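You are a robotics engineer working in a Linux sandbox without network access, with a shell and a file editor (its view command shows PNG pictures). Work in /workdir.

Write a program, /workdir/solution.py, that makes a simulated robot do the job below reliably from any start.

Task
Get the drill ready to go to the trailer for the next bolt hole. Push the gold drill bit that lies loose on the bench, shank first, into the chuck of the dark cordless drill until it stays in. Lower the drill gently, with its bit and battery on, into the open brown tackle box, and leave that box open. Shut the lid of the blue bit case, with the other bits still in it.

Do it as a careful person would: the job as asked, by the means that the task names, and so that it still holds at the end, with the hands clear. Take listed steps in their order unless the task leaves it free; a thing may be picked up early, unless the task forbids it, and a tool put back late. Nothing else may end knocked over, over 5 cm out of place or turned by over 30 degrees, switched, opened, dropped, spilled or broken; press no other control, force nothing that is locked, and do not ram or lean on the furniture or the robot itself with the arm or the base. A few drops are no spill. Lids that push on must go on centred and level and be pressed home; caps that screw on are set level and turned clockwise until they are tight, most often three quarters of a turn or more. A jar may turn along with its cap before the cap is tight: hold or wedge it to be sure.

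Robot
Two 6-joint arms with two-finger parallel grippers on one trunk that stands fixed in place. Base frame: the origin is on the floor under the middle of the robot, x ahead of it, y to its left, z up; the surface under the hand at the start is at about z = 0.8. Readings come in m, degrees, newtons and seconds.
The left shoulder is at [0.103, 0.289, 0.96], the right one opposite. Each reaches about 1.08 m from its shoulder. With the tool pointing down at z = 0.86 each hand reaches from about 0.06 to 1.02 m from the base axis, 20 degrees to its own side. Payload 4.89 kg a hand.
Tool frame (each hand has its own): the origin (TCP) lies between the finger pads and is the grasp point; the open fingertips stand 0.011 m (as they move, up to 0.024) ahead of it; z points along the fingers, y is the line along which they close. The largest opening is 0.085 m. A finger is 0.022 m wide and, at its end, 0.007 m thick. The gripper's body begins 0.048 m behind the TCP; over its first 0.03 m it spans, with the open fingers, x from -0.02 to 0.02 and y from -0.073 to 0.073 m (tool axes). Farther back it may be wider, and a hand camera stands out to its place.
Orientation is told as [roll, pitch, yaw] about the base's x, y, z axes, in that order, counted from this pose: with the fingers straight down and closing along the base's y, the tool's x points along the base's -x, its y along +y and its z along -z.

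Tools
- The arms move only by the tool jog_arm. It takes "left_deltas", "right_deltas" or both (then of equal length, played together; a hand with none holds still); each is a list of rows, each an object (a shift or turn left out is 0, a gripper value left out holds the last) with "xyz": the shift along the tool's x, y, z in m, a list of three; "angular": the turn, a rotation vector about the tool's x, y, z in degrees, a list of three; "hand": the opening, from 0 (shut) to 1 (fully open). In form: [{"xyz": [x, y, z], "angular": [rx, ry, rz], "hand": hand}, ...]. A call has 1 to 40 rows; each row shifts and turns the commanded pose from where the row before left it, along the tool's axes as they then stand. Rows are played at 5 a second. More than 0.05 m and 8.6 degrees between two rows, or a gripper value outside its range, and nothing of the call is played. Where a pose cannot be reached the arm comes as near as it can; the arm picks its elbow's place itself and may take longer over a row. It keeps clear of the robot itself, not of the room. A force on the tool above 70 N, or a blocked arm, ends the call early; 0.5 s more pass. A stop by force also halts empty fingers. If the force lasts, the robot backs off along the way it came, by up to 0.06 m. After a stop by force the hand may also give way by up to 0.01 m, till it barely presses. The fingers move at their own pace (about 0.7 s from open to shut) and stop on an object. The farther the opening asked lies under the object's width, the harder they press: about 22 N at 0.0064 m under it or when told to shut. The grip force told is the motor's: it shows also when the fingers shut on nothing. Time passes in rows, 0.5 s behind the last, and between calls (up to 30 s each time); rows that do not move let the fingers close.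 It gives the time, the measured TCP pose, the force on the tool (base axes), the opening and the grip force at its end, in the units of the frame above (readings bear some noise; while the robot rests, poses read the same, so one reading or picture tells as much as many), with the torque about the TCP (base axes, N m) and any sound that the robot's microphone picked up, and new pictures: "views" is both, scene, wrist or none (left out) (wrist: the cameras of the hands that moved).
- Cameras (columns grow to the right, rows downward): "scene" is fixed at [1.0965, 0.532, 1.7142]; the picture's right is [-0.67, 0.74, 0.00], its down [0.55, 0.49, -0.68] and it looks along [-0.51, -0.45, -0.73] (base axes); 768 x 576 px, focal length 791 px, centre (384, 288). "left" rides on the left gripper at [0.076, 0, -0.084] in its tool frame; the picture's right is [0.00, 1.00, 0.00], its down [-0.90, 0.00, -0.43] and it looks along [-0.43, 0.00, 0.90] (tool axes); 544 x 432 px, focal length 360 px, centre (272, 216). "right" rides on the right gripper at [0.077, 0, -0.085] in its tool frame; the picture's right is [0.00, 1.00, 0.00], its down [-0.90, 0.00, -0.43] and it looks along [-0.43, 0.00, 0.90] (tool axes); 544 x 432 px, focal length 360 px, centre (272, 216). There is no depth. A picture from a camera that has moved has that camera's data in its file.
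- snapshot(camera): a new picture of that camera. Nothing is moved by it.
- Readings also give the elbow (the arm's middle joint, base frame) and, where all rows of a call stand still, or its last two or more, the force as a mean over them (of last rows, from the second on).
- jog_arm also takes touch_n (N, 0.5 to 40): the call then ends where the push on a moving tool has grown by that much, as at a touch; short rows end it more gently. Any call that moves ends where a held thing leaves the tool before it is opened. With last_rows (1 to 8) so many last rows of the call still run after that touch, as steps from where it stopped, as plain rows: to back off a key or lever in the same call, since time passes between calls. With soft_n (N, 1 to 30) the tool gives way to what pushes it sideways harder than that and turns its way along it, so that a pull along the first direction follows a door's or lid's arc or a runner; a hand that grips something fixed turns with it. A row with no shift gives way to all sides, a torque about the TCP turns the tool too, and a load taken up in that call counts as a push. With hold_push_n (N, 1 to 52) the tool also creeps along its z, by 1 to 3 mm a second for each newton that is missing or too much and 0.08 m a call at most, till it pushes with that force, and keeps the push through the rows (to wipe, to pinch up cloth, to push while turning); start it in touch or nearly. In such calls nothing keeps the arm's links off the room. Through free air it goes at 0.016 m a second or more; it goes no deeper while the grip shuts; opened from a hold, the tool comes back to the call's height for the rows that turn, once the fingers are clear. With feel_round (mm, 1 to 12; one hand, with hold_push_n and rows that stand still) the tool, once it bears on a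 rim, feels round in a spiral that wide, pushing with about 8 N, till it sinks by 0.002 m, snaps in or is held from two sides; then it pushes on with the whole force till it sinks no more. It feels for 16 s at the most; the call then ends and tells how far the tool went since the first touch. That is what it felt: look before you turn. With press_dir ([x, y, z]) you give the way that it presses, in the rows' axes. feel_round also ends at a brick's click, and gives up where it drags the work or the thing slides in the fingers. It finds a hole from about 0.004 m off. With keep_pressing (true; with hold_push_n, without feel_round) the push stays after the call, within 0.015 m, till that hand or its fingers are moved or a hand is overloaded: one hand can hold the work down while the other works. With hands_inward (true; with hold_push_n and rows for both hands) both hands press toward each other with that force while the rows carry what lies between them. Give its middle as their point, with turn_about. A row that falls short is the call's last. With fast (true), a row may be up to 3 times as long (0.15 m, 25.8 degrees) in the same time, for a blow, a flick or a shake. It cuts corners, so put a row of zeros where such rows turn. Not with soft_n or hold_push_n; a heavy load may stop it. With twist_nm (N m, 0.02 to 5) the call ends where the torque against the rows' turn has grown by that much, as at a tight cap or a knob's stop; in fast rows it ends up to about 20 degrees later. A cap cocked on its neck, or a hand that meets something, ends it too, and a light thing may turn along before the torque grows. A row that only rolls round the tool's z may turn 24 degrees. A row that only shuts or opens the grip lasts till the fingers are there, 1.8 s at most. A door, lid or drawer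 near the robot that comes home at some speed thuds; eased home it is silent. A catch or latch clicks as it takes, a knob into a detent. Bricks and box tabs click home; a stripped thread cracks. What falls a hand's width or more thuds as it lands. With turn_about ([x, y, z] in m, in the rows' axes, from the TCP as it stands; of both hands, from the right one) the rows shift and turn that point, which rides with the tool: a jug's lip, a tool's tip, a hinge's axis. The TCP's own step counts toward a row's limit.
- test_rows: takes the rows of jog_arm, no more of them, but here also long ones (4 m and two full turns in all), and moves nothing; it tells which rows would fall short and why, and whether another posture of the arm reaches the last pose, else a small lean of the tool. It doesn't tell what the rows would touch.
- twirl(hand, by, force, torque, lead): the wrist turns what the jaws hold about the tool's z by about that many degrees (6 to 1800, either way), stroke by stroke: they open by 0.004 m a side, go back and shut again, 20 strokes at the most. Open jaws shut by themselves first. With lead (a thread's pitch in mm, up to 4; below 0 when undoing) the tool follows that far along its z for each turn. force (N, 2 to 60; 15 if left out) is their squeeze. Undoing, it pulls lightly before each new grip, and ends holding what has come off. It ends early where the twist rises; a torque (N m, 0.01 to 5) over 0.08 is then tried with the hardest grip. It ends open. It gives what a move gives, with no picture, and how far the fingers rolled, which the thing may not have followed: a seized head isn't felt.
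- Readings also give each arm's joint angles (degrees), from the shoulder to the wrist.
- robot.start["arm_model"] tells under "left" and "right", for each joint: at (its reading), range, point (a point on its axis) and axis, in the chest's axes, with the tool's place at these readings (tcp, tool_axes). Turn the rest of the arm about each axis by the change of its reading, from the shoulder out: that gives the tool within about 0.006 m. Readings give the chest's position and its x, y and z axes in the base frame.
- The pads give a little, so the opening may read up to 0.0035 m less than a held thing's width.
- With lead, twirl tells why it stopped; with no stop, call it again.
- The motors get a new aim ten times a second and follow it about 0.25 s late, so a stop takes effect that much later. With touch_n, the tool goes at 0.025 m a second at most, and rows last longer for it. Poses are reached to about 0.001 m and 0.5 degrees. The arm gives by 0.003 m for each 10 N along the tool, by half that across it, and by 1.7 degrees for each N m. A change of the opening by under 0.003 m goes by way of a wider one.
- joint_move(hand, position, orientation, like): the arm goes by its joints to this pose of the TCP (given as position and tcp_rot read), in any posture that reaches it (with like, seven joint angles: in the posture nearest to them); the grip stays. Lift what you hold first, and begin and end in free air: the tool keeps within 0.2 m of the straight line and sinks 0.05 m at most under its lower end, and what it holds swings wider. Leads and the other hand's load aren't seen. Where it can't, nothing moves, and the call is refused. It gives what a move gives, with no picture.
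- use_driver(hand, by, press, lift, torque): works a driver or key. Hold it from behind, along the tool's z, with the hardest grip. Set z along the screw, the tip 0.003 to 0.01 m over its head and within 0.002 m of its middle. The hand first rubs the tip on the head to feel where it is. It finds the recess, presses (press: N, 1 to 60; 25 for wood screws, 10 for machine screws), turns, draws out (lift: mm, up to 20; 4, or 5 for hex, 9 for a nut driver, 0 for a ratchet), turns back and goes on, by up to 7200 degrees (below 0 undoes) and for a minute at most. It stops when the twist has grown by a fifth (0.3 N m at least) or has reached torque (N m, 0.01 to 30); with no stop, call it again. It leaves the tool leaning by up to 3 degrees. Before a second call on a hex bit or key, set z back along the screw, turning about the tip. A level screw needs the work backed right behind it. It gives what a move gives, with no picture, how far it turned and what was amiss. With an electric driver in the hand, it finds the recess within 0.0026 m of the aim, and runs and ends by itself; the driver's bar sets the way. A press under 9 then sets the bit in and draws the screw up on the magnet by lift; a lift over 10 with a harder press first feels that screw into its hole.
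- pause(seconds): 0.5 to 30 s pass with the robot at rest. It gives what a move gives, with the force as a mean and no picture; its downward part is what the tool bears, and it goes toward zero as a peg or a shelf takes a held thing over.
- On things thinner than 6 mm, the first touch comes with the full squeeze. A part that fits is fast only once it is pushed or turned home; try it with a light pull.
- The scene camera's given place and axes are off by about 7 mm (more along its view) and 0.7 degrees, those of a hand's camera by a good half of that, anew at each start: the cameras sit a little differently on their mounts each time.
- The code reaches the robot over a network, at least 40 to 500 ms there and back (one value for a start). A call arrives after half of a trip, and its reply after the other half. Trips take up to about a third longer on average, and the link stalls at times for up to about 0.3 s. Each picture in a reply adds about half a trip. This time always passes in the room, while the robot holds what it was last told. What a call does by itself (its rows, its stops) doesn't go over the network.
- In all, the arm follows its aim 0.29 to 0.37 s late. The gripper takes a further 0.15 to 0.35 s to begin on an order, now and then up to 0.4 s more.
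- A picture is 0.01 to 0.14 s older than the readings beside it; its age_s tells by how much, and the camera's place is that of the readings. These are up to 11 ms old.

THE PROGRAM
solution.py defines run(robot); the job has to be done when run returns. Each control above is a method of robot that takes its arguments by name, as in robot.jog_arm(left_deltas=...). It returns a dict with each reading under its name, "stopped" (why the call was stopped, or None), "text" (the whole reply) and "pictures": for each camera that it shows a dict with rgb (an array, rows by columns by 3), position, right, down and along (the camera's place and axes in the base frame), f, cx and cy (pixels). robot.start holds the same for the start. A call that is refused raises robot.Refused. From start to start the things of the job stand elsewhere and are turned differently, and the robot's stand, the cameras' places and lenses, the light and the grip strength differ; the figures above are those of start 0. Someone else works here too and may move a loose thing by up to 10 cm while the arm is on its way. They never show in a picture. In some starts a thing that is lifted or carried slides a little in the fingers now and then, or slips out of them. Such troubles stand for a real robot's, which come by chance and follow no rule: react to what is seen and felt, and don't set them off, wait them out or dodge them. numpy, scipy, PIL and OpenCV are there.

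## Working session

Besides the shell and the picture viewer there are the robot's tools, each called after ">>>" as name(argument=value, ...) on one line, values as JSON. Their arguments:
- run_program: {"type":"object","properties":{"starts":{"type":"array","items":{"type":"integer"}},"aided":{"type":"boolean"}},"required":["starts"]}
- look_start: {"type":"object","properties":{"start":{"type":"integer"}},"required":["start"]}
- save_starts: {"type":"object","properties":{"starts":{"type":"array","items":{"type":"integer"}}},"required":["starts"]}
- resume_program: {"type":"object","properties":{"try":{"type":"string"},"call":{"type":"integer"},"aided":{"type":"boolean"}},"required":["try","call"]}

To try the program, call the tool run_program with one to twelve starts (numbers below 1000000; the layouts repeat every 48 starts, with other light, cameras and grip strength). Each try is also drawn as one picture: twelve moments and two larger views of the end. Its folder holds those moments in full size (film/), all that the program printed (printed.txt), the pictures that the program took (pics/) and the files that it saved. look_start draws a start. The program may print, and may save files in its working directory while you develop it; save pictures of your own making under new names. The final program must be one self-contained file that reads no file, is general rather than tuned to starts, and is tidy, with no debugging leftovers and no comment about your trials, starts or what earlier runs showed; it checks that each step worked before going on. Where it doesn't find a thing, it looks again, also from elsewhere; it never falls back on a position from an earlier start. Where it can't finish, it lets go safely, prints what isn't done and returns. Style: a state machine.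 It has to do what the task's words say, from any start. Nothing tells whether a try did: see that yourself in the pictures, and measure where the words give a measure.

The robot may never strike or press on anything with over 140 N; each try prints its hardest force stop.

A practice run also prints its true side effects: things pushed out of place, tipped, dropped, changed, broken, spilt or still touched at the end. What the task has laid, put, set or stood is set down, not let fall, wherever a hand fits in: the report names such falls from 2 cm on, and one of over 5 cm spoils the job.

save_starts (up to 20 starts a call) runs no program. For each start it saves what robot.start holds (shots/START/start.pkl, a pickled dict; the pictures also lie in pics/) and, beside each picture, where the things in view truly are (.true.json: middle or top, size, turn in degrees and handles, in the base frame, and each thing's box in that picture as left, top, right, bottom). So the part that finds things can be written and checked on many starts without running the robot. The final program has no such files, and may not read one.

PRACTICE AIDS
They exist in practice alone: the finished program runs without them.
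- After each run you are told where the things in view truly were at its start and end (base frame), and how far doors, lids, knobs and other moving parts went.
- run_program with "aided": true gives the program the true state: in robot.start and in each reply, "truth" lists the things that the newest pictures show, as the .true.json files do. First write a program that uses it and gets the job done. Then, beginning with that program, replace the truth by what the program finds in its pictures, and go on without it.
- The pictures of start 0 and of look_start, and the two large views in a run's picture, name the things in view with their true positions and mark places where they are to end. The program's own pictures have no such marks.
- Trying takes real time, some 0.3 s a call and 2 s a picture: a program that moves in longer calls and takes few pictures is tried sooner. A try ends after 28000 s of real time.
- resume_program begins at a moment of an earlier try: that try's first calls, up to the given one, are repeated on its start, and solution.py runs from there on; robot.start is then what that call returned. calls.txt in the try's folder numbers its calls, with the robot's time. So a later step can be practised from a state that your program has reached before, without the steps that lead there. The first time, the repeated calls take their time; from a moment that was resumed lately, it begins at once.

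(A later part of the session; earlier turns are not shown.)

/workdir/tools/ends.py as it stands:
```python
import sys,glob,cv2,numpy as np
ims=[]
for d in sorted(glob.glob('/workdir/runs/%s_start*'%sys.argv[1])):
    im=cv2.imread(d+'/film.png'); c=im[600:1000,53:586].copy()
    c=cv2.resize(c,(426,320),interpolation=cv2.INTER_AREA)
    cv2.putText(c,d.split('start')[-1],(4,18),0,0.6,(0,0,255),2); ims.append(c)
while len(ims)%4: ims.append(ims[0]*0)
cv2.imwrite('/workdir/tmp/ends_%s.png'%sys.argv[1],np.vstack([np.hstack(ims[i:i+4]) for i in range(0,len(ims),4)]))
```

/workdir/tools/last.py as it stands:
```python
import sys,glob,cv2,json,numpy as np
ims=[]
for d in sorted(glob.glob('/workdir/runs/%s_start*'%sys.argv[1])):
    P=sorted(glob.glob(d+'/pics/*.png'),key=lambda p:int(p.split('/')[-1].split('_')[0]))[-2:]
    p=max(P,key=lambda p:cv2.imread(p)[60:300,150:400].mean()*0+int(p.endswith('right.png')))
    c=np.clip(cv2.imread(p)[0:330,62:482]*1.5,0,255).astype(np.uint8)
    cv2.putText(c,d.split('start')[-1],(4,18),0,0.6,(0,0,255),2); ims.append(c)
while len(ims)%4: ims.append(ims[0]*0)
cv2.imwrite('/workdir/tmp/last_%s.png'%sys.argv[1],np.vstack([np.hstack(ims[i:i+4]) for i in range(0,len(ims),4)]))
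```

View /workdir/tmp/slips076b.png

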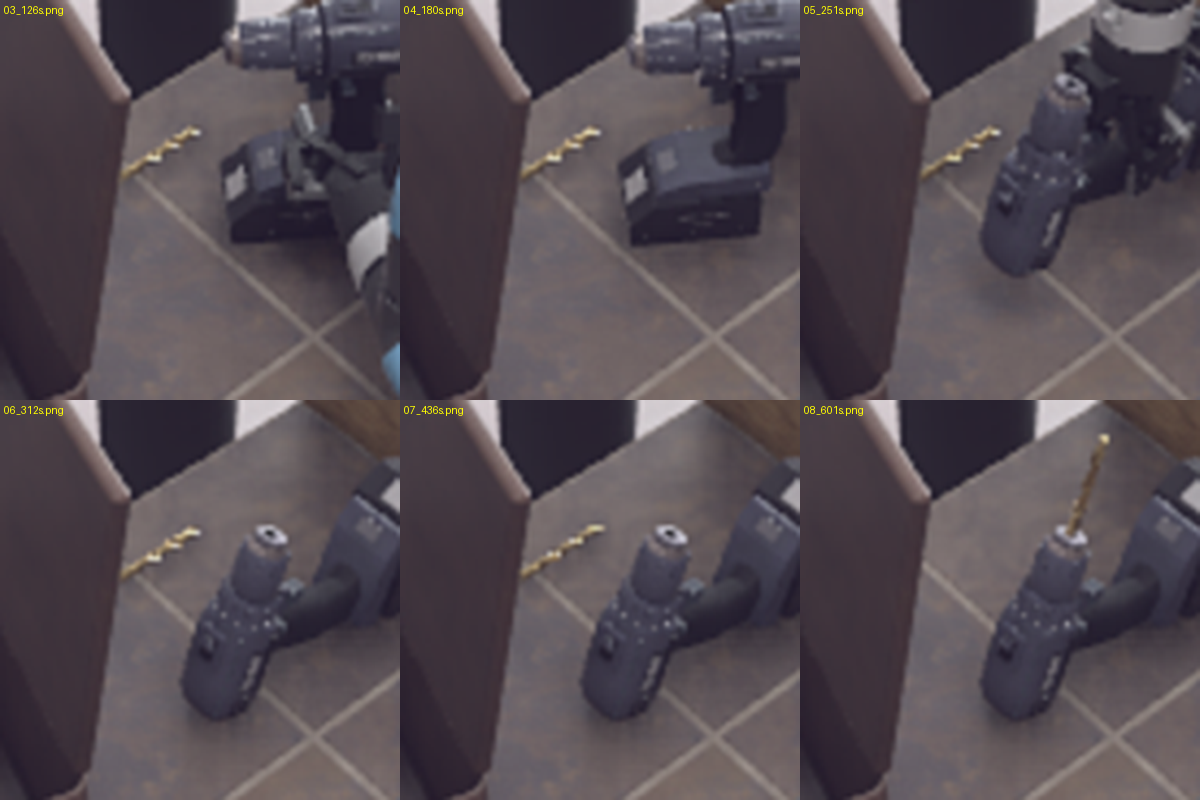

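>>> run_program(starts=[223868,293112,247480,495828,193333,693401,342854,696198,309967,829017,377185,833109])

```text
start 223868: the program ran to its end; ended at 957 s after 487 calls; force stops 0; side effects: none; picture: runs/078_start223868/film.png
truly, at the start (base frame, m): drill chuck middle [0.574, -0.061, 0.948], turned to 0.0 degrees (shut 0.0, open 360.0); black cordless drill middle [0.544, -0.076, 0.86], turned -63.0 degrees; tackle box top [0.84, -0.232, 0.804], turned 130.0 degrees; blue bit case lid middle [0.702, 0.246, 0.888], turned to 112.0 degrees (shut 0.0, open 112.0); tackle box lid middle [0.749, -0.123, 1.136], turned to 98.0 degrees (shut 0.0, open 98.0); drill clutch ring middle [0.585, -0.055, 0.913], turned to 0.0 degrees (shut 0.0, open 120.0); drill trigger middle [0.545, -0.076, 0.886], slid to -0.0 (shut 0.0, open 0.008); drill battery middle [0.431, -0.134, 0.864], turned -63.0 degrees; drill direction switch middle [0.568, -0.07, 0.873], slid to 0.005 (shut -0.005, open 0.005); drill speed switch middle [0.625, -0.035, 0.891], slid to 0.0 (shut 0.0, open 0.01); large drill bit middle [0.442, -0.102, 0.805], turned 26.0 degrees
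truly, at the end (base frame, m): drill chuck middle [0.855, -0.16, 0.952], turned to -0.1 degrees (shut 0.0, open 360.0); black cordless drill middle [0.847, -0.193, 0.864], turned -14.0 degrees; blue bit case lid middle [0.78, 0.168, 0.826], turned to -0.0 degrees (shut 0.0, open 112.0)
truly, parts that move: drill chuck turns from 0 (shut) to 360 (open) degrees: 0 at the start, -0.2 to 0 on the way, -0.1 at the end; blue bit case lid turns from 0 (shut) to 112 (open) degrees: 112 at the start, -0 to 112 on the way, -0 at the end; tackle box lid turns from 0 (shut) to 98 (open) degrees: 98 at the start, 98 to 98 on the way, 98 at the end; drill clutch ring turns from 0 (shut) to 120 (open) degrees: 0 at the start, 0 to 0 on the way, 0 at the end; drill trigger slides from 0 (shut) to 8 (open) mm: -0 at the start, -0 to -0 on the way, -0 at the end; drill direction switch slides from -5 (shut) to 5 (open) mm: 5 at the start, 5 to 5 on the way, 5 at the end; drill speed switch slides from 0 (shut) to 10 (open) mm: 0 at the start, 0 to 0 on the way, 0 at the end; blue bit case latch slides from 0 (shut) to 22 (open) mm: 0 at the start, 0 to 0 on the way, 0 at the end
The job is done.

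start 293112: the program ran to its end; ended at 684 s after 337 calls; force stops 0; side effects: none; picture: runs/078_start293112/film.png
truly, at the start (base frame, m): drill chuck middle [0.51, 0.176, 0.948], turned to -0.0 degrees (shut 0.0, open 360.0); black cordless drill middle [0.542, 0.187, 0.86], turned 109.0 degrees; tackle box top [0.815, -0.15, 0.804], turned 15.0 degrees; blue bit case lid middle [0.729, 0.345, 0.888], turned to 112.0 degrees (shut 0.0, open 112.0); drill clutch ring middle [0.498, 0.172, 0.913], turned to 0.0 degrees (shut 0.0, open 120.0); drill trigger middle [0.541, 0.187, 0.886], slid to -0.0 (shut 0.0, open 0.008); drill direction switch middle [0.517, 0.184, 0.873], slid to 0.005 (shut -0.005, open 0.005); drill battery middle [0.661, 0.23, 0.864], turned 109.0 degrees; large drill bit middle [0.47, -0.045, 0.805], turned -135.0 degrees; drill speed switch middle [0.456, 0.157, 0.891], slid to 0.0 (shut 0.0, open 0.01); thickest drill bit middle [0.741, 0.227, 0.809], turned -146.0 degrees; thick drill bit middle [0.767, 0.239, 0.808], turned -146.0 degrees; blue bit case middle [0.787, 0.259, 0.811], turned -146.0 degrees; medium drill bit middle [0.795, 0.248, 0.807], turned -146.0 degrees; thin drill bit middle [0.82, 0.261, 0.806], turned -146.0 degrees
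truly, at the end (base frame, m): drill chuck middle [0.846, -0.079, 0.952], turned to -0.2 degrees (shut 0.0, open 360.0); black cordless drill middle [0.834, -0.111, 0.864], turned -21.0 degrees; tackle box top [0.815, -0.15, 0.804], turned 15.0 degrees; blue bit case lid middle [0.79, 0.254, 0.826], turned to -0.0 degrees (shut 0.0, open 112.0)
truly, parts that move: drill chuck turns from 0 (shut) to 360 (open) degrees: -0 at the start, -0.2 to -0 on the way, -0.2 at the end; blue bit case lid turns from 0 (shut) to 112 (open) degrees: 112 at the start, -0 to 112 on the way, -0 at the end; drill clutch ring turns from 0 (shut) to 120 (open) degrees: 0 at the start, 0 to 0 on the way, 0 at the end; drill trigger slides from 0 (shut) to 8 (open) mm: -0 at the start, -0 to -0 on the way, -0 at the end; drill direction switch slides from -5 (shut) to 5 (open) mm: 5 at the start, 5 to 5 on the way, 5 at the end; drill speed switch slides from 0 (shut) to 10 (open) mm: 0 at the start, 0 to 0 on the way, 0 at the end; blue bit case latch slides from 0 (shut) to 22 (open) mm: 0 at the start, 0 to 0 on the way, -0 at the end; tackle box lid turns from 0 (shut) to 98 (open) degrees: 98 at the start, 98 to 98 on the way, 98 at the end
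The job is done.

start 247480: the program ran to its end; ended at 618 s after 273 calls; force stops 0; side effects: none; picture: runs/078_start247480/film.png
truly, at the start (base frame, m): drill chuck middle [0.529, 0.03, 0.948], turned to -0.0 degrees (shut 0.0, open 360.0); black cordless drill middle [0.555, 0.007, 0.86], turned 49.0 degrees; blue bit case lid middle [0.737, 0.281, 0.888], turned to 112.0 degrees (shut 0.0, open 112.0); drill clutch ring middle [0.52, 0.038, 0.913], turned to 0.0 degrees (shut 0.0, open 120.0); drill trigger middle [0.554, 0.008, 0.886], slid to -0.0 (shut 0.0, open 0.008); drill battery middle [0.65, -0.076, 0.864], turned 49.0 degrees; drill direction switch middle [0.54, 0.027, 0.873], slid to 0.005 (shut -0.005, open 0.005); drill speed switch middle [0.486, 0.068, 0.891], slid to 0.0 (shut 0.0, open 0.01); large drill bit middle [0.505, -0.081, 0.805], turned -135.0 degrees; brown tackle box middle [0.902, -0.116, 0.895], turned 56.0 degrees; tackle box lid middle [0.98, -0.002, 1.136], turned to 98.0 degrees (shut 0.0, open 98.0)
truly, at the end (base frame, m): drill chuck middle [0.971, -0.115, 0.952], turned to -0.1 degrees (shut 0.0, open 360.0); black cordless drill middle [0.937, -0.116, 0.864], turned -89.0 degrees; blue bit case lid middle [0.815, 0.203, 0.826], turned to -0.0 degrees (shut 0.0, open 112.0)
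truly, parts that move: drill chuck turns from 0 (shut) to 360 (open) degrees: -0 at the start, -0.1 to -0 on the way, -0.1 at the end; blue bit case lid turns from 0 (shut) to 112 (open) degrees: 112 at the start, -0 to 112 on the way, -0 at the end; drill clutch ring turns from 0 (shut) to 120 (open) degrees: 0 at the start, 0 to 0 on the way, 0 at the end; drill trigger slides from 0 (shut) to 8 (open) mm: -0 at the start, -0 to -0 on the way, -0 at the end; drill direction switch slides from -5 (shut) to 5 (open) mm: 5 at the start, 5 to 5 on the way, 5 at the end; drill speed switch slides from 0 (shut) to 10 (open) mm: 0 at the start, 0 to 0 on the way, 0 at the end; tackle box lid turns from 0 (shut) to 98 (open) degrees: 98 at the start, 98 to 98 on the way, 98 at the end; blue bit case latch slides from 0 (shut) to 22 (open) mm: 0 at the start, 0 to 0 on the way, 0 at the end
The job is done.

start 495828: the program ran to its end; ended at 756 s after 323 calls; force stops 0; side effects: none; picture: runs/078_start495828/film.png
truly, at the start (base frame, m): drill chuck middle [0.614, -0.046, 0.948], turned to -0.0 degrees (shut 0.0, open 360.0); black cordless drill middle [0.582, -0.032, 0.86], turned -114.0 degrees; tackle box top [0.855, -0.281, 0.804], turned -54.0 degrees; blue bit case lid middle [0.702, 0.316, 0.888], turned to 112.0 degrees (shut 0.0, open 112.0); drill clutch ring middle [0.625, -0.051, 0.913], turned to 0.0 degrees (shut 0.0, open 120.0); drill trigger middle [0.583, -0.033, 0.886], slid to -0.0 (shut 0.0, open 0.008); drill speed switch middle [0.666, -0.069, 0.891], slid to 0.0 (shut 0.0, open 0.01); drill direction switch middle [0.603, -0.047, 0.873], slid to 0.005 (shut -0.005, open 0.005); drill battery middle [0.467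, 0.019, 0.864], turned -114.0 degrees; large drill bit middle [0.47, -0.045, 0.805], turned -135.0 degrees
truly, at the end (base frame, m): drill chuck middle [0.926, -0.284, 0.952], turned to -0.0 degrees (shut 0.0, open 360.0); black cordless drill middle [0.892, -0.284, 0.864], turned -90.0 degrees; blue bit case lid middle [0.78, 0.238, 0.826], turned to -0.0 degrees (shut 0.0, open 112.0)
truly, parts that move: drill chuck turns from 0 (shut) to 360 (open) degrees: -0 at the start, -0.8 to -0 on the way, -0 at the end; blue bit case lid turns from 0 (shut) to 112 (open) degrees: 112 at the start, -0 to 112 on the way, -0 at the end; drill clutch ring turns from 0 (shut) to 120 (open) degrees: 0 at the start, 0 to 0 on the way, 0 at the end; drill trigger slides from 0 (shut) to 8 (open) mm: -0 at the start, -0 to -0 on the way, -0 at the end; drill speed switch slides from 0 (shut) to 10 (open) mm: 0 at the start, 0 to 0 on the way, 0 at the end; drill direction switch slides from -5 (shut) to 5 (open) mm: 5 at the start, 5 to 5 on the way, 5 at the end; tackle box lid turns from 0 (shut) to 98 (open) degrees: 98 at the start, 98 to 98 on the way, 98 at the end; blue bit case latch slides from 0 (shut) to 22 (open) mm: 0 at the start, 0 to 0 on the way, 0 at the end
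The job is done.

start 193333: the program ran to its end; ended at 779 s after 342 calls; force stops 0; side effects: none; picture: runs/078_start193333/film.png
truly, at the start (base frame, m): drill chuck middle [0.591, -0.024, 0.948], turned to -0.0 degrees (shut 0.0, open 360.0); black cordless drill middle [0.625, -0.026, 0.86], turned 87.0 degrees; tackle box top [0.797, -0.278, 0.804], turned -67.0 degrees; blue bit case lid middle [0.702, 0.246, 0.888], turned to 112.0 degrees (shut 0.0, open 112.0); drill clutch ring middle [0.579, -0.024, 0.913], turned to 0.0 degrees (shut 0.0, open 120.0); drill speed switch middle [0.534, -0.021, 0.891], slid to 0.0 (shut 0.0, open 0.01); drill trigger middle [0.625, -0.026, 0.886], slid to -0.0 (shut 0.0, open 0.008); drill direction switch middle [0.601, -0.02, 0.873], slid to 0.005 (shut -0.005, open 0.005); thickest drill bit middle [0.736, 0.132, 0.809], turned -135.0 degrees; large drill bit middle [0.47, -0.116, 0.805], turned -135.0 degrees; thick drill bit middle [0.759, 0.149, 0.808], turned -135.0 degrees; blue bit case middle [0.776, 0.172, 0.811], turned -135.0 degrees; medium drill bit middle [0.785, 0.163, 0.807], turned -135.0 degrees; thin drill bit middle [0.807, 0.18, 0.806], turned -135.0 degrees
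truly, at the end (base frame, m): drill chuck middle [0.847, -0.242, 0.952], turned to -0.0 degrees (shut 0.0, open 360.0); black cordless drill middle [0.813, -0.244, 0.864], turned -85.0 degrees; blue bit case lid middle [0.78, 0.168, 0.826], turned to -0.0 degrees (shut 0.0, open 112.0)
truly, parts that move: drill chuck turns from 0 (shut) to 360 (open) degrees: -0 at the start, -0 to 0.2 on the way, -0 at the end; blue bit case lid turns from 0 (shut) to 112 (open) degrees: 112 at the start, -0 to 112 on the way, -0 at the end; drill clutch ring turns from 0 (shut) to 120 (open) degrees: 0 at the start, 0 to 0 on the way, 0 at the end; drill speed switch slides from 0 (shut) to 10 (open) mm: 0 at the start, 0 to 0 on the way, 0 at the end; drill trigger slides from 0 (shut) to 8 (open) mm: -0 at the start, -0 to -0 on the way, -0 at the end; drill direction switch slides from -5 (shut) to 5 (open) mm: 5 at the start, 5 to 5 on the way, 5 at the end; tackle box lid turns from 0 (shut) to 98 (open) degrees: 98 at the start, 98 to 98 on the way, 98 at the end; blue bit case latch slides from 0 (shut) to 22 (open) mm: 0 at the start, 0 to 0 on the way, 0 at the end
The job is done.

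start 693401: the program ran to its end; ended at 1234 s after 573 calls; force stops 0; side effects: none; picture: runs/078_start693401/film.png
truly, at the start (base frame, m): drill chuck middle [0.754, 0.095, 0.948], turned to -0.0 degrees (shut 0.0, open 360.0); black cordless drill middle [0.72, 0.098, 0.86], turned -96.0 degrees; tackle box top [0.92, -0.134, 0.804], turned 41.0 degrees; blue bit case lid middle [0.702, 0.387, 0.888], turned to 112.0 degrees (shut 0.0, open 112.0); drill battery middle [0.594, 0.111, 0.864], turned -96.0 degrees; drill trigger middle [0.72, 0.098, 0.886], slid to -0.0 (shut 0.0, open 0.008); drill clutch ring middle [0.766, 0.094, 0.913], turned to 0.0 degrees (shut 0.0, open 120.0); thickest drill bit middle [0.736, 0.274, 0.809], turned -135.0 degrees; drill direction switch middle [0.743, 0.091, 0.873], slid to 0.005 (shut -0.005, open 0.005); thick drill bit middle [0.759, 0.29, 0.808], turned -135.0 degrees; blue bit case middle [0.776, 0.313, 0.811], turned -135.0 degrees; medium drill bit middle [0.785, 0.304, 0.807], turned -135.0 degrees; blue bit case latch middle [0.809, 0.226, 0.818], slid to 0.0 (shut 0.0, open 0.022); thin drill bit middle [0.807, 0.321, 0.806], turned -135.0 degrees; large drill bit middle [0.47, 0.025, 0.805], turned -135.0 degrees; thinnest drill bit middle [0.83, 0.338, 0.806], turned -135.0 degrees
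truly, at the end (base frame, m): drill chuck middle [0.992, -0.148, 0.952], turned to 0.3 degrees (shut 0.0, open 360.0); black cordless drill middle [0.958, -0.14, 0.864], turned -103.0 degrees; blue bit case lid middle [0.78, 0.309, 0.826], turned to -0.0 degrees (shut 0.0, open 112.0)
truly, parts that move: drill chuck turns from 0 (shut) to 360 (open) degrees: -0 at the start, -0 to 0.3 on the way, 0.3 at the end; blue bit case lid turns from 0 (shut) to 112 (open) degrees: 112 at the start, -0 to 112 on the way, -0 at the end; drill trigger slides from 0 (shut) to 8 (open) mm: -0 at the start, -0 to -0 on the way, -0 at the end; drill clutch ring turns from 0 (shut) to 120 (open) degrees: 0 at the start, 0 to 0 on the way, 0 at the end; drill direction switch slides from -5 (shut) to 5 (open) mm: 5 at the start, 5 to 5 on the way, 5 at the end; blue bit case latch slides from 0 (shut) to 22 (open) mm: 0 at the start, 0 to 0 on the way, 0 at the end; tackle box lid turns from 0 (shut) to 98 (open) degrees: 98 at the start, 98 to 98 on the way, 98 at the end; drill speed switch slides from 0 (shut) to 10 (open) mm: 0 at the start, 0 to 0 on the way, 0 at the end
Setback: stopped in row 14 (left hand): the held thing left the tool; the commanded pose is now the measured one
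Setback: stopped in row 8 (left hand): the held thing left the tool; the commanded pose is now the measured one
Setback: stopped in row 12 (left hand): the held thing left the tool; the commanded pose is now the measured one
Setback: stopped in row 1 (left hand): the held thing left the tool; the commanded pose is now the measured one
Setback: stopped in row 10 (left hand): the held thing left the tool; the commanded pose is now the measured one
Setback: stopped in row 10 (left hand): the held thing left the tool; the commanded pose is now the measured one
The job is done.

start 342854: the program ran to its end; ended at 973 s after 447 calls; force stops 0; side effects: none; picture: runs/078_start342854/film.png
truly, at the start (base frame, m): drill chuck middle [0.713, -0.073, 0.948], turned to -0.0 degrees (shut 0.0, open 360.0); black cordless drill middle [0.689, -0.098, 0.86], turned -43.0 degrees; blue bit case lid middle [0.702, 0.246, 0.888], turned to 112.0 degrees (shut 0.0, open 112.0); drill battery middle [0.603, -0.19, 0.864], turned -43.0 degrees; thickest drill bit middle [0.736, 0.132, 0.809], turned -135.0 degrees; thick drill bit middle [0.759, 0.149, 0.808], turned -135.0 degrees; drill trigger middle [0.69, -0.097, 0.886], slid to -0.0 (shut 0.0, open 0.008); blue bit case middle [0.776, 0.172, 0.811], turned -135.0 degrees; medium drill bit middle [0.785, 0.163, 0.807], turned -135.0 degrees; drill clutch ring middle [0.721, -0.064, 0.913], turned to 0.0 degrees (shut 0.0, open 120.0); thin drill bit middle [0.807, 0.18, 0.806], turned -135.0 degrees; drill direction switch middle [0.71, -0.083, 0.873], slid to 0.005 (shut -0.005, open 0.005); thinnest drill bit middle [0.83, 0.196, 0.806], turned -135.0 degrees; drill speed switch middle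 [0.752, -0.031, 0.891], slid to 0.0 (shut 0.0, open 0.01); large drill bit middle [0.47, -0.116, 0.805], turned -135.0 degrees; blue bit case latch middle [0.809, 0.085, 0.818], slid to 0.0 (shut 0.0, open 0.022)
truly, at the end (base frame, m): drill chuck middle [0.941, -0.302, 0.952], turned to -0.1 degrees (shut 0.0, open 360.0); black cordless drill middle [0.907, -0.305, 0.864], turned -84.0 degrees; blue bit case lid middle [0.78, 0.168, 0.826], turned to -0.0 degrees (shut 0.0, open 112.0)
truly, parts that move: drill chuck turns from 0 (shut) to 360 (open) degrees: -0 at the start, -0.1 to -0 on the way, -0.1 at the end; blue bit case lid turns from 0 (shut) to 112 (open) degrees: 112 at the start, -0 to 112 on the way, -0 at the end; drill trigger slides from 0 (shut) to 8 (open) mm: -0 at the start, -0 to -0 on the way, -0 at the end; drill clutch ring turns from 0 (shut) to 120 (open) degrees: 0 at the start, 0 to 0 on the way, 0 at the end; drill direction switch slides from -5 (shut) to 5 (open) mm: 5 at the start, 5 to 5 on the way, 5 at the end; drill speed switch slides from 0 (shut) to 10 (open) mm: 0 at the start, 0 to 0 on the way, 0 at the end; blue bit case latch slides from 0 (shut) to 22 (open) mm: 0 at the start, 0 to 0 on the way, 0 at the end; tackle box lid turns from 0 (shut) to 98 (open) degrees: 98 at the start, 98 to 98 on the way, 98 at the end
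Setback: stopped in row 8 (left hand): the held thing left the tool; the commanded pose is now the measured one
Setback: stopped in row 14 (left hand): the held thing left the tool; the commanded pose is now the measured one
Setback: stopped in row 6 (left hand): the held thing left the tool; the commanded pose is now the measured one
The job is done.

start 696198: the program ran to its end; ended at 829 s after 357 calls; force stops 0; side effects: none; picture: runs/078_start696198/film.png
truly, at the start (base frame, m): drill chuck middle [0.435, 0.074, 0.948], turned to -0.0 degrees (shut 0.0, open 360.0); black cordless drill middle [0.462, 0.052, 0.86], turned 50.0 degrees; blue bit case lid middle [0.702, 0.316, 0.888], turned to 112.0 degrees (shut 0.0, open 112.0); tackle box lid middle [0.631, -0.093, 1.136], turned to 98.0 degrees (shut 0.0, open 98.0); drill clutch ring middle [0.426, 0.082, 0.913], turned to 0.0 degrees (shut 0.0, open 120.0); drill speed switch middle [0.391, 0.11, 0.891], slid to 0.0 (shut 0.0, open 0.01); drill trigger middle [0.461, 0.053, 0.886], slid to -0.0 (shut 0.0, open 0.008); drill battery middle [0.559, -0.029, 0.864], turned 50.0 degrees; drill direction switch middle [0.446, 0.072, 0.873], slid to 0.005 (shut -0.005, open 0.005); large drill bit middle [0.47, -0.045, 0.805], turned -135.0 degrees; brown tackle box middle [0.715, -0.203, 0.895], turned 127.0 degrees; thickest drill bit middle [0.736, 0.203, 0.809], turned -135.0 degrees
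truly, at the end (base frame, m): drill chuck middle [0.734, -0.133, 0.952], turned to -0.2 degrees (shut 0.0, open 360.0); black cordless drill middle [0.724, -0.166, 0.864], turned -17.0 degrees; tackle box top [0.717, -0.206, 0.804], turned 127.0 degrees; blue bit case lid middle [0.78, 0.238, 0.826], turned to -0.0 degrees (shut 0.0, open 112.0)
truly, parts that move: drill chuck turns from 0 (shut) to 360 (open) degrees: -0 at the start, -0.5 to 0.4 on the way, -0.2 at the end; blue bit case lid turns from 0 (shut) to 112 (open) degrees: 112 at the start, -0 to 112 on the way, -0 at the end; tackle box lid turns from 0 (shut) to 98 (open) degrees: 98 at the start, 98 to 98 on the way, 98 at the end; drill clutch ring turns from 0 (shut) to 120 (open) degrees: 0 at the start, 0 to 0 on the way, 0 at the end; drill speed switch slides from 0 (shut) to 10 (open) mm: 0 at the start, 0 to 0 on the way, 0 at the end; drill trigger slides from 0 (shut) to 8 (open) mm: -0 at the start, -0 to -0 on the way, -0 at the end; drill direction switch slides from -5 (shut) to 5 (open) mm: 5 at the start, 5 to 5 on the way, 5 at the end; blue bit case latch slides from 0 (shut) to 22 (open) mm: 0 at the start, 0 to 0 on the way, 0 at the end
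The job is done.

start 309967: the program ran to its end; ended at 722 s after 342 calls; force stops 0; side effects: none; picture: runs/078_start309967/film.png
truly, at the start (base frame, m): drill chuck middle [0.525, 0.031, 0.948], turned to -0.0 degrees (shut 0.0, open 360.0); black cordless drill middle [0.541, 0.061, 0.86], turned 151.0 degrees; blue bit case lid middle [0.707, 0.253, 0.888], turned to 112.0 degrees (shut 0.0, open 112.0); drill speed switch middle [0.497, -0.019, 0.891], slid to 0.0 (shut 0.0, open 0.01); drill clutch ring middle [0.519, 0.02, 0.913], turned to 0.0 degrees (shut 0.0, open 120.0); drill battery middle [0.602, 0.172, 0.864], turned 151.0 degrees; large drill bit middle [0.47, -0.116, 0.805], turned -135.0 degrees; drill trigger middle [0.541, 0.06, 0.886], slid to -0.0 (shut 0.0, open 0.008); drill direction switch middle [0.525, 0.042, 0.873], slid to 0.005 (shut -0.005, open 0.005); tackle box lid middle [0.968, -0.388, 1.136], turned to 98.0 degrees (shut 0.0, open 98.0)
truly, at the end (base frame, m): drill chuck middle [0.986, -0.235, 0.952], turned to 0.5 degrees (shut 0.0, open 360.0); black cordless drill middle [0.952, -0.234, 0.864], turned -92.0 degrees; blue bit case lid middle [0.781, 0.171, 0.826], turned to -0.0 degrees (shut 0.0, open 112.0)
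truly, parts that move: drill chuck turns from 0 (shut) to 360 (open) degrees: -0 at the start, -0 to 0.6 on the way, 0.5 at the end; blue bit case lid turns from 0 (shut) to 112 (open) degrees: 112 at the start, -0 to 112 on the way, -0 at the end; drill speed switch slides from 0 (shut) to 10 (open) mm: 0 at the start, 0 to 0 on the way, 0 at the end; drill clutch ring turns from 0 (shut) to 120 (open) degrees: 0 at the start, 0 to 0 on the way, 0 at the end; drill trigger slides from 0 (shut) to 8 (open) mm: -0 at the start, -0 to -0 on the way, -0 at the end; drill direction switch slides from -5 (shut) to 5 (open) mm: 5 at the start, 5 to 5 on the way, 5 at the end; tackle box lid turns from 0 (shut) to 98 (open) degrees: 98 at the start, 98 to 98 on the way, 98 at the end; blue bit case latch slides from 0 (shut) to 22 (open) mm: -0 at the start, -0 to -0 on the way, 0 at the end
The job is done.

start 829017: the program ran to its end; ended at 734 s after 331 calls; force stops 0; side effects: none; picture: runs/078_start829017/film.png
truly, at the start (base frame, m): drill chuck middle [0.484, 0.163, 0.948], turned to -0.0 degrees (shut 0.0, open 360.0); black cordless drill middle [0.483, 0.129, 0.86], turned -1.0 degrees; tackle box top [0.796, -0.158, 0.804], turned 158.0 degrees; blue bit case lid middle [0.667, 0.352, 0.888], turned to 112.0 degrees (shut 0.0, open 112.0); tackle box lid middle [0.665, -0.105, 1.136], turned to 98.0 degrees (shut 0.0, open 98.0); drill speed switch middle [0.485, 0.22, 0.891], slid to 0.0 (shut 0.0, open 0.01); drill clutch ring middle [0.484, 0.175, 0.913], turned to 0.0 degrees (shut 0.0, open 120.0); drill direction switch middle [0.489, 0.153, 0.873], slid to 0.005 (shut -0.005, open 0.005); drill trigger middle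 [0.483, 0.129, 0.886], slid to -0.0 (shut 0.0, open 0.008); thickest drill bit middle [0.701, 0.238, 0.809], turned -135.0 degrees; drill battery middle [0.482, 0.002, 0.864], turned -1.0 degrees; thick drill bit middle [0.724, 0.255, 0.808], turned -135.0 degrees; brown tackle box middle [0.793, -0.157, 0.895], turned 158.0 degrees; blue bit case middle [0.74, 0.278, 0.811], turned -135.0 degrees; medium drill bit middle [0.75, 0.269, 0.807], turned -135.0 degrees; thin drill bit middle [0.772, 0.286, 0.806], turned -135.0 degrees
truly, at the end (base frame, m): drill chuck middle [0.772, -0.086, 0.952], turned to 0.1 degrees (shut 0.0, open 360.0); black cordless drill middle [0.78, -0.119, 0.864], turned 14.0 degrees; tackle box top [0.796, -0.158, 0.804], turned 158.0 degrees; blue bit case lid middle [0.745, 0.274, 0.826], turned to -0.0 degrees (shut 0.0, open 112.0)
truly, parts that move: drill chuck turns from 0 (shut) to 360 (open) degrees: -0 at the start, -0.1 to 0.1 on the way, 0.1 at the end; blue bit case lid turns from 0 (shut) to 112 (open) degrees: 112 at the start, -0 to 112 on the way, -0 at the end; tackle box lid turns from 0 (shut) to 98 (open) degrees: 98 at the start, 98 to 98 on the way, 98 at the end; drill speed switch slides from 0 (shut) to 10 (open) mm: 0 at the start, 0 to 0 on the way, 0 at the end; drill clutch ring turns from 0 (shut) to 120 (open) degrees: 0 at the start, 0 to 0 on the way, 0 at the end; drill direction switch slides from -5 (shut) to 5 (open) mm: 5 at the start, 5 to 5 on the way, 5 at the end; drill trigger slides from 0 (shut) to 8 (open) mm: -0 at the start, -0 to -0 on the way, -0 at the end; blue bit case latch slides from 0 (shut) to 22 (open) mm: 0 at the start, 0 to 0 on the way, 0 at the end
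The job is done.

start 377185: the program ran to its end; ended at 652 s after 291 calls; force stops 0; side effects: none; picture: runs/078_start377185/film.png
truly, at the start (base frame, m): drill chuck middle [0.533, 0.186, 0.948], turned to -0.0 degrees (shut 0.0, open 360.0); black cordless drill middle [0.519, 0.154, 0.86], turned -23.0 degrees; tackle box top [0.747, -0.103, 0.804], turned -43.0 degrees; blue bit case lid middle [0.702, 0.316, 0.888], turned to 112.0 degrees (shut 0.0, open 112.0); drill clutch ring middle [0.537, 0.197, 0.913], turned to 0.0 degrees (shut 0.0, open 120.0); drill speed switch middle [0.555, 0.238, 0.891], slid to 0.0 (shut 0.0, open 0.01); drill battery middle [0.469, 0.038, 0.864], turned -23.0 degrees; drill trigger middle [0.519, 0.155, 0.886], slid to -0.0 (shut 0.0, open 0.008); drill direction switch middle [0.533, 0.175, 0.873], slid to 0.005 (shut -0.005, open 0.005); large drill bit middle [0.47, -0.045, 0.805], turned -135.0 degrees; tackle box lid middle [0.85, -0.201, 1.136], turned to 98.0 degrees (shut 0.0, open 98.0); brown tackle box middle [0.75, -0.106, 0.895], turned -43.0 degrees
truly, at the end (base frame, m): drill chuck middle [0.82, -0.092, 0.952], turned to 0.0 degrees (shut 0.0, open 360.0); black cordless drill middle [0.787, -0.099, 0.864], turned -78.0 degrees; blue bit case lid middle [0.78, 0.238, 0.826], turned to -0.0 degrees (shut 0.0, open 112.0)
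truly, parts that move: drill chuck turns from 0 (shut) to 360 (open) degrees: -0 at the start, -0.1 to -0 on the way, 0 at the end; blue bit case lid turns from 0 (shut) to 112 (open) degrees: 112 at the start, -0 to 112 on the way, -0 at the end; drill clutch ring turns from 0 (shut) to 120 (open) degrees: 0 at the start, 0 to 0 on the way, 0 at the end; drill speed switch slides from 0 (shut) to 10 (open) mm: 0 at the start, 0 to 0 on the way, 0 at the end; drill trigger slides from 0 (shut) to 8 (open) mm: -0 at the start, -0 to -0 on the way, -0 at the end; drill direction switch slides from -5 (shut) to 5 (open) mm: 5 at the start, 5 to 5 on the way, 5 at the end; tackle box lid turns from 0 (shut) to 98 (open) degrees: 98 at the start, 98 to 98 on the way, 98 at the end; blue bit case latch slides from 0 (shut) to 22 (open) mm: 0 at the start, 0 to 0 on the way, 0 at the end
The job is done.

start 833109: the program ran to its end; ended at 696 s after 281 calls; force stops 0; side effects: none; picture: runs/078_start833109/film.png
truly, at the start (base frame, m): drill chuck middle [0.67, 0.02, 0.948], turned to -0.0 degrees (shut 0.0, open 360.0); black cordless drill middle [0.695, -0.004, 0.86], turned 46.0 degrees; tackle box top [0.945, -0.219, 0.804], turned -50.0 degrees; blue bit case lid middle [0.702, 0.316, 0.888], turned to 112.0 degrees (shut 0.0, open 112.0); drill clutch ring middle [0.661, 0.028, 0.913], turned to 0.0 degrees (shut 0.0, open 120.0); drill trigger middle [0.694, -0.003, 0.886], slid to -0.0 (shut 0.0, open 0.008); drill speed switch middle [0.629, 0.06, 0.891], slid to 0.0 (shut 0.0, open 0.01); large drill bit middle [0.47, -0.045, 0.805], turned -135.0 degrees; drill direction switch middle [0.68, 0.017, 0.873], slid to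 0.005 (shut -0.005, open 0.005); drill battery middle [0.786, -0.092, 0.864], turned 46.0 degrees; thickest drill bit middle [0.736, 0.203, 0.809], turned -135.0 degrees; thick drill bit middle [0.759, 0.219, 0.808], turned -135.0 degrees; blue bit case middle [0.776, 0.243, 0.811], turned -135.0 degrees; medium drill bit middle [0.785, 0.233, 0.807], turned -135.0 degrees; thin drill bit middle [0.807, 0.251, 0.806], turned -135.0 degrees
truly, at the end (base frame, m): drill chuck middle [1.017, -0.216, 0.952], turned to -0.1 degrees (shut 0.0, open 360.0); black cordless drill middle [0.983, -0.218, 0.864], turned -86.0 degrees; blue bit case lid middle [0.78, 0.238, 0.826], turned to -0.0 degrees (shut 0.0, open 112.0)
truly, parts that move: drill chuck turns from 0 (shut) to 360 (open) degrees: -0 at the start, -0.1 to 0.1 on the way, -0.1 at the end; blue bit case lid turns from 0 (shut) to 112 (open) degrees: 112 at the start, -0 to 112 on the way, -0 at the end; drill clutch ring turns from 0 (shut) to 120 (open) degrees: 0 at the start, 0 to 0 on the way, 0 at the end; drill trigger slides from 0 (shut) to 8 (open) mm: -0 at the start, -0 to -0 on the way, -0 at the end; drill speed switch slides from 0 (shut) to 10 (open) mm: 0 at the start, 0 to 0 on the way, 0 at the end; drill direction switch slides from -5 (shut) to 5 (open) mm: 5 at the start, 5 to 5 on the way, 5 at the end; blue bit case latch slides from 0 (shut) to 22 (open) mm: 0 at the start, 0 to 0 on the way, 0 at the end; tackle box lid turns from 0 (shut) to 98 (open) degrees: 98 at the start, 98 to 98 on the way, 98 at the end
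The job is done.
```

```bash
cd /workdir && python tools/last.py 078 && python tools/ends.py 078; wc -l solution.py; grep -n "^def \|^class \|    def " src/j_*.py src/i_*.py | head -100; ls src
```

```text
2187 solution.py
src/j_job.py:15:class Job(Lookout):
src/j_job.py:19:    def __init__(self, robot):
src/j_job.py:25:    def run(self):
src/j_job.py:40:    def get_ready(self):
src/j_job.py:47:    def survey(self):
src/j_job.py:67:    def decide(self):
src/j_job.py:94:    def recover(self):
src/j_job.py:111:    def enter(self, hand, track):
src/j_job.py:116:    def back_out(self, hand, touch_n=8):
src/j_job.py:124:    def pick_bit(self):
src/j_job.py:146:    def pinch_bit(self, hand, held):
src/j_job.py:154:    def lay_bit_down(self):
src/j_job.py:169:    def present_bit(self):
src/j_job.py:180:    def find_chuck(self, idle):
src/j_job.py:184:        def cost_of(rays):
src/j_job.py:196:    def insert_bit(self):
src/j_job.py:219:    def push_in(self, hand, axis, newtons, steps):
src/j_job.py:229:    def retake_bit(self):
src/j_job.py:243:    def press_bit(self):
src/j_job.py:250:    def press_tip(self):
src/j_job.py:269:    def try_bit(self):
src/j_job.py:286:    def take_drill(self):
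src/j_job.py:307:    def carry_drill(self):
src/j_job.py:316:    def allow_for_slide(self, hand, leave):
src/j_job.py:333:    def set_drill_down(self):
src/j_job.py:352:    def shut_case(self):
src/j_job.py:382:    def finish(self):
src/j_job.py:395:def run(robot):
src/i_lookout.py:17:class Load:
src/i_lookout.py:25:def shift_between(one, other):
src/i_lookout.py:30:class Lookout(Driver):
src/i_lookout.py:33:    def __init__(self, robot):
src/i_lookout.py:38:    def holds(self, kind):
src/i_lookout.py:41:    def free_hands(self):
src/i_lookout.py:44:    def load_frame(self):
src/i_lookout.py:47:    def space(self, hand):
src/i_lookout.py:63:    def route(self, space, goal):
src/i_lookout.py:68:        def rule(measure, enough, slack):
src/i_lookout.py:83:    def travel(self, hand, goal):
src/i_lookout.py:100:    def go(self, hand, goal):
src/i_lookout.py:104:    def park(self, *hands):
src/i_lookout.py:108:    def look(self, hand):
src/i_lookout.py:117:    def look_round(self, hands, places):
src/i_lookout.py:129:    def look_at(self, hand, target, cost_of):
src/i_lookout.py:147:    def look_down_on(self, hands, thing):
src/i_lookout.py:155:    def sees_bit_in_chuck(self, views):
src/i_lookout.py:159:        def cost_of(rays):
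src/i_lookout.py:162:        def seen():
src/i_lookout.py:171:    def hulls_but(self, kind):
src/i_lookout.py:180:    def loose_kinds(self):
src/i_lookout.py:184:    def boxed(self, kind):
src/i_lookout.py:190:    def note(self, thing):
src/i_lookout.py:193:    def explore(self, places):
src/i_lookout.py:217:    def locate_bit(self, views):
src/i_lookout.py:227:    def locate(self, kind, views, enough):
src/i_lookout.py:245:    def locate_all(self, hands, views):
src/i_lookout.py:261:    def in_place(self, kind, views):
src/i_lookout.py:272:    def check_scene(self, idle, views=()):
a_geometry.py
b_arm.py
c_things.py
d_plan.py
e_driver.py
f_views.py
g_find.py
h_tasks.py
i_lookout.py
j_job.py
```

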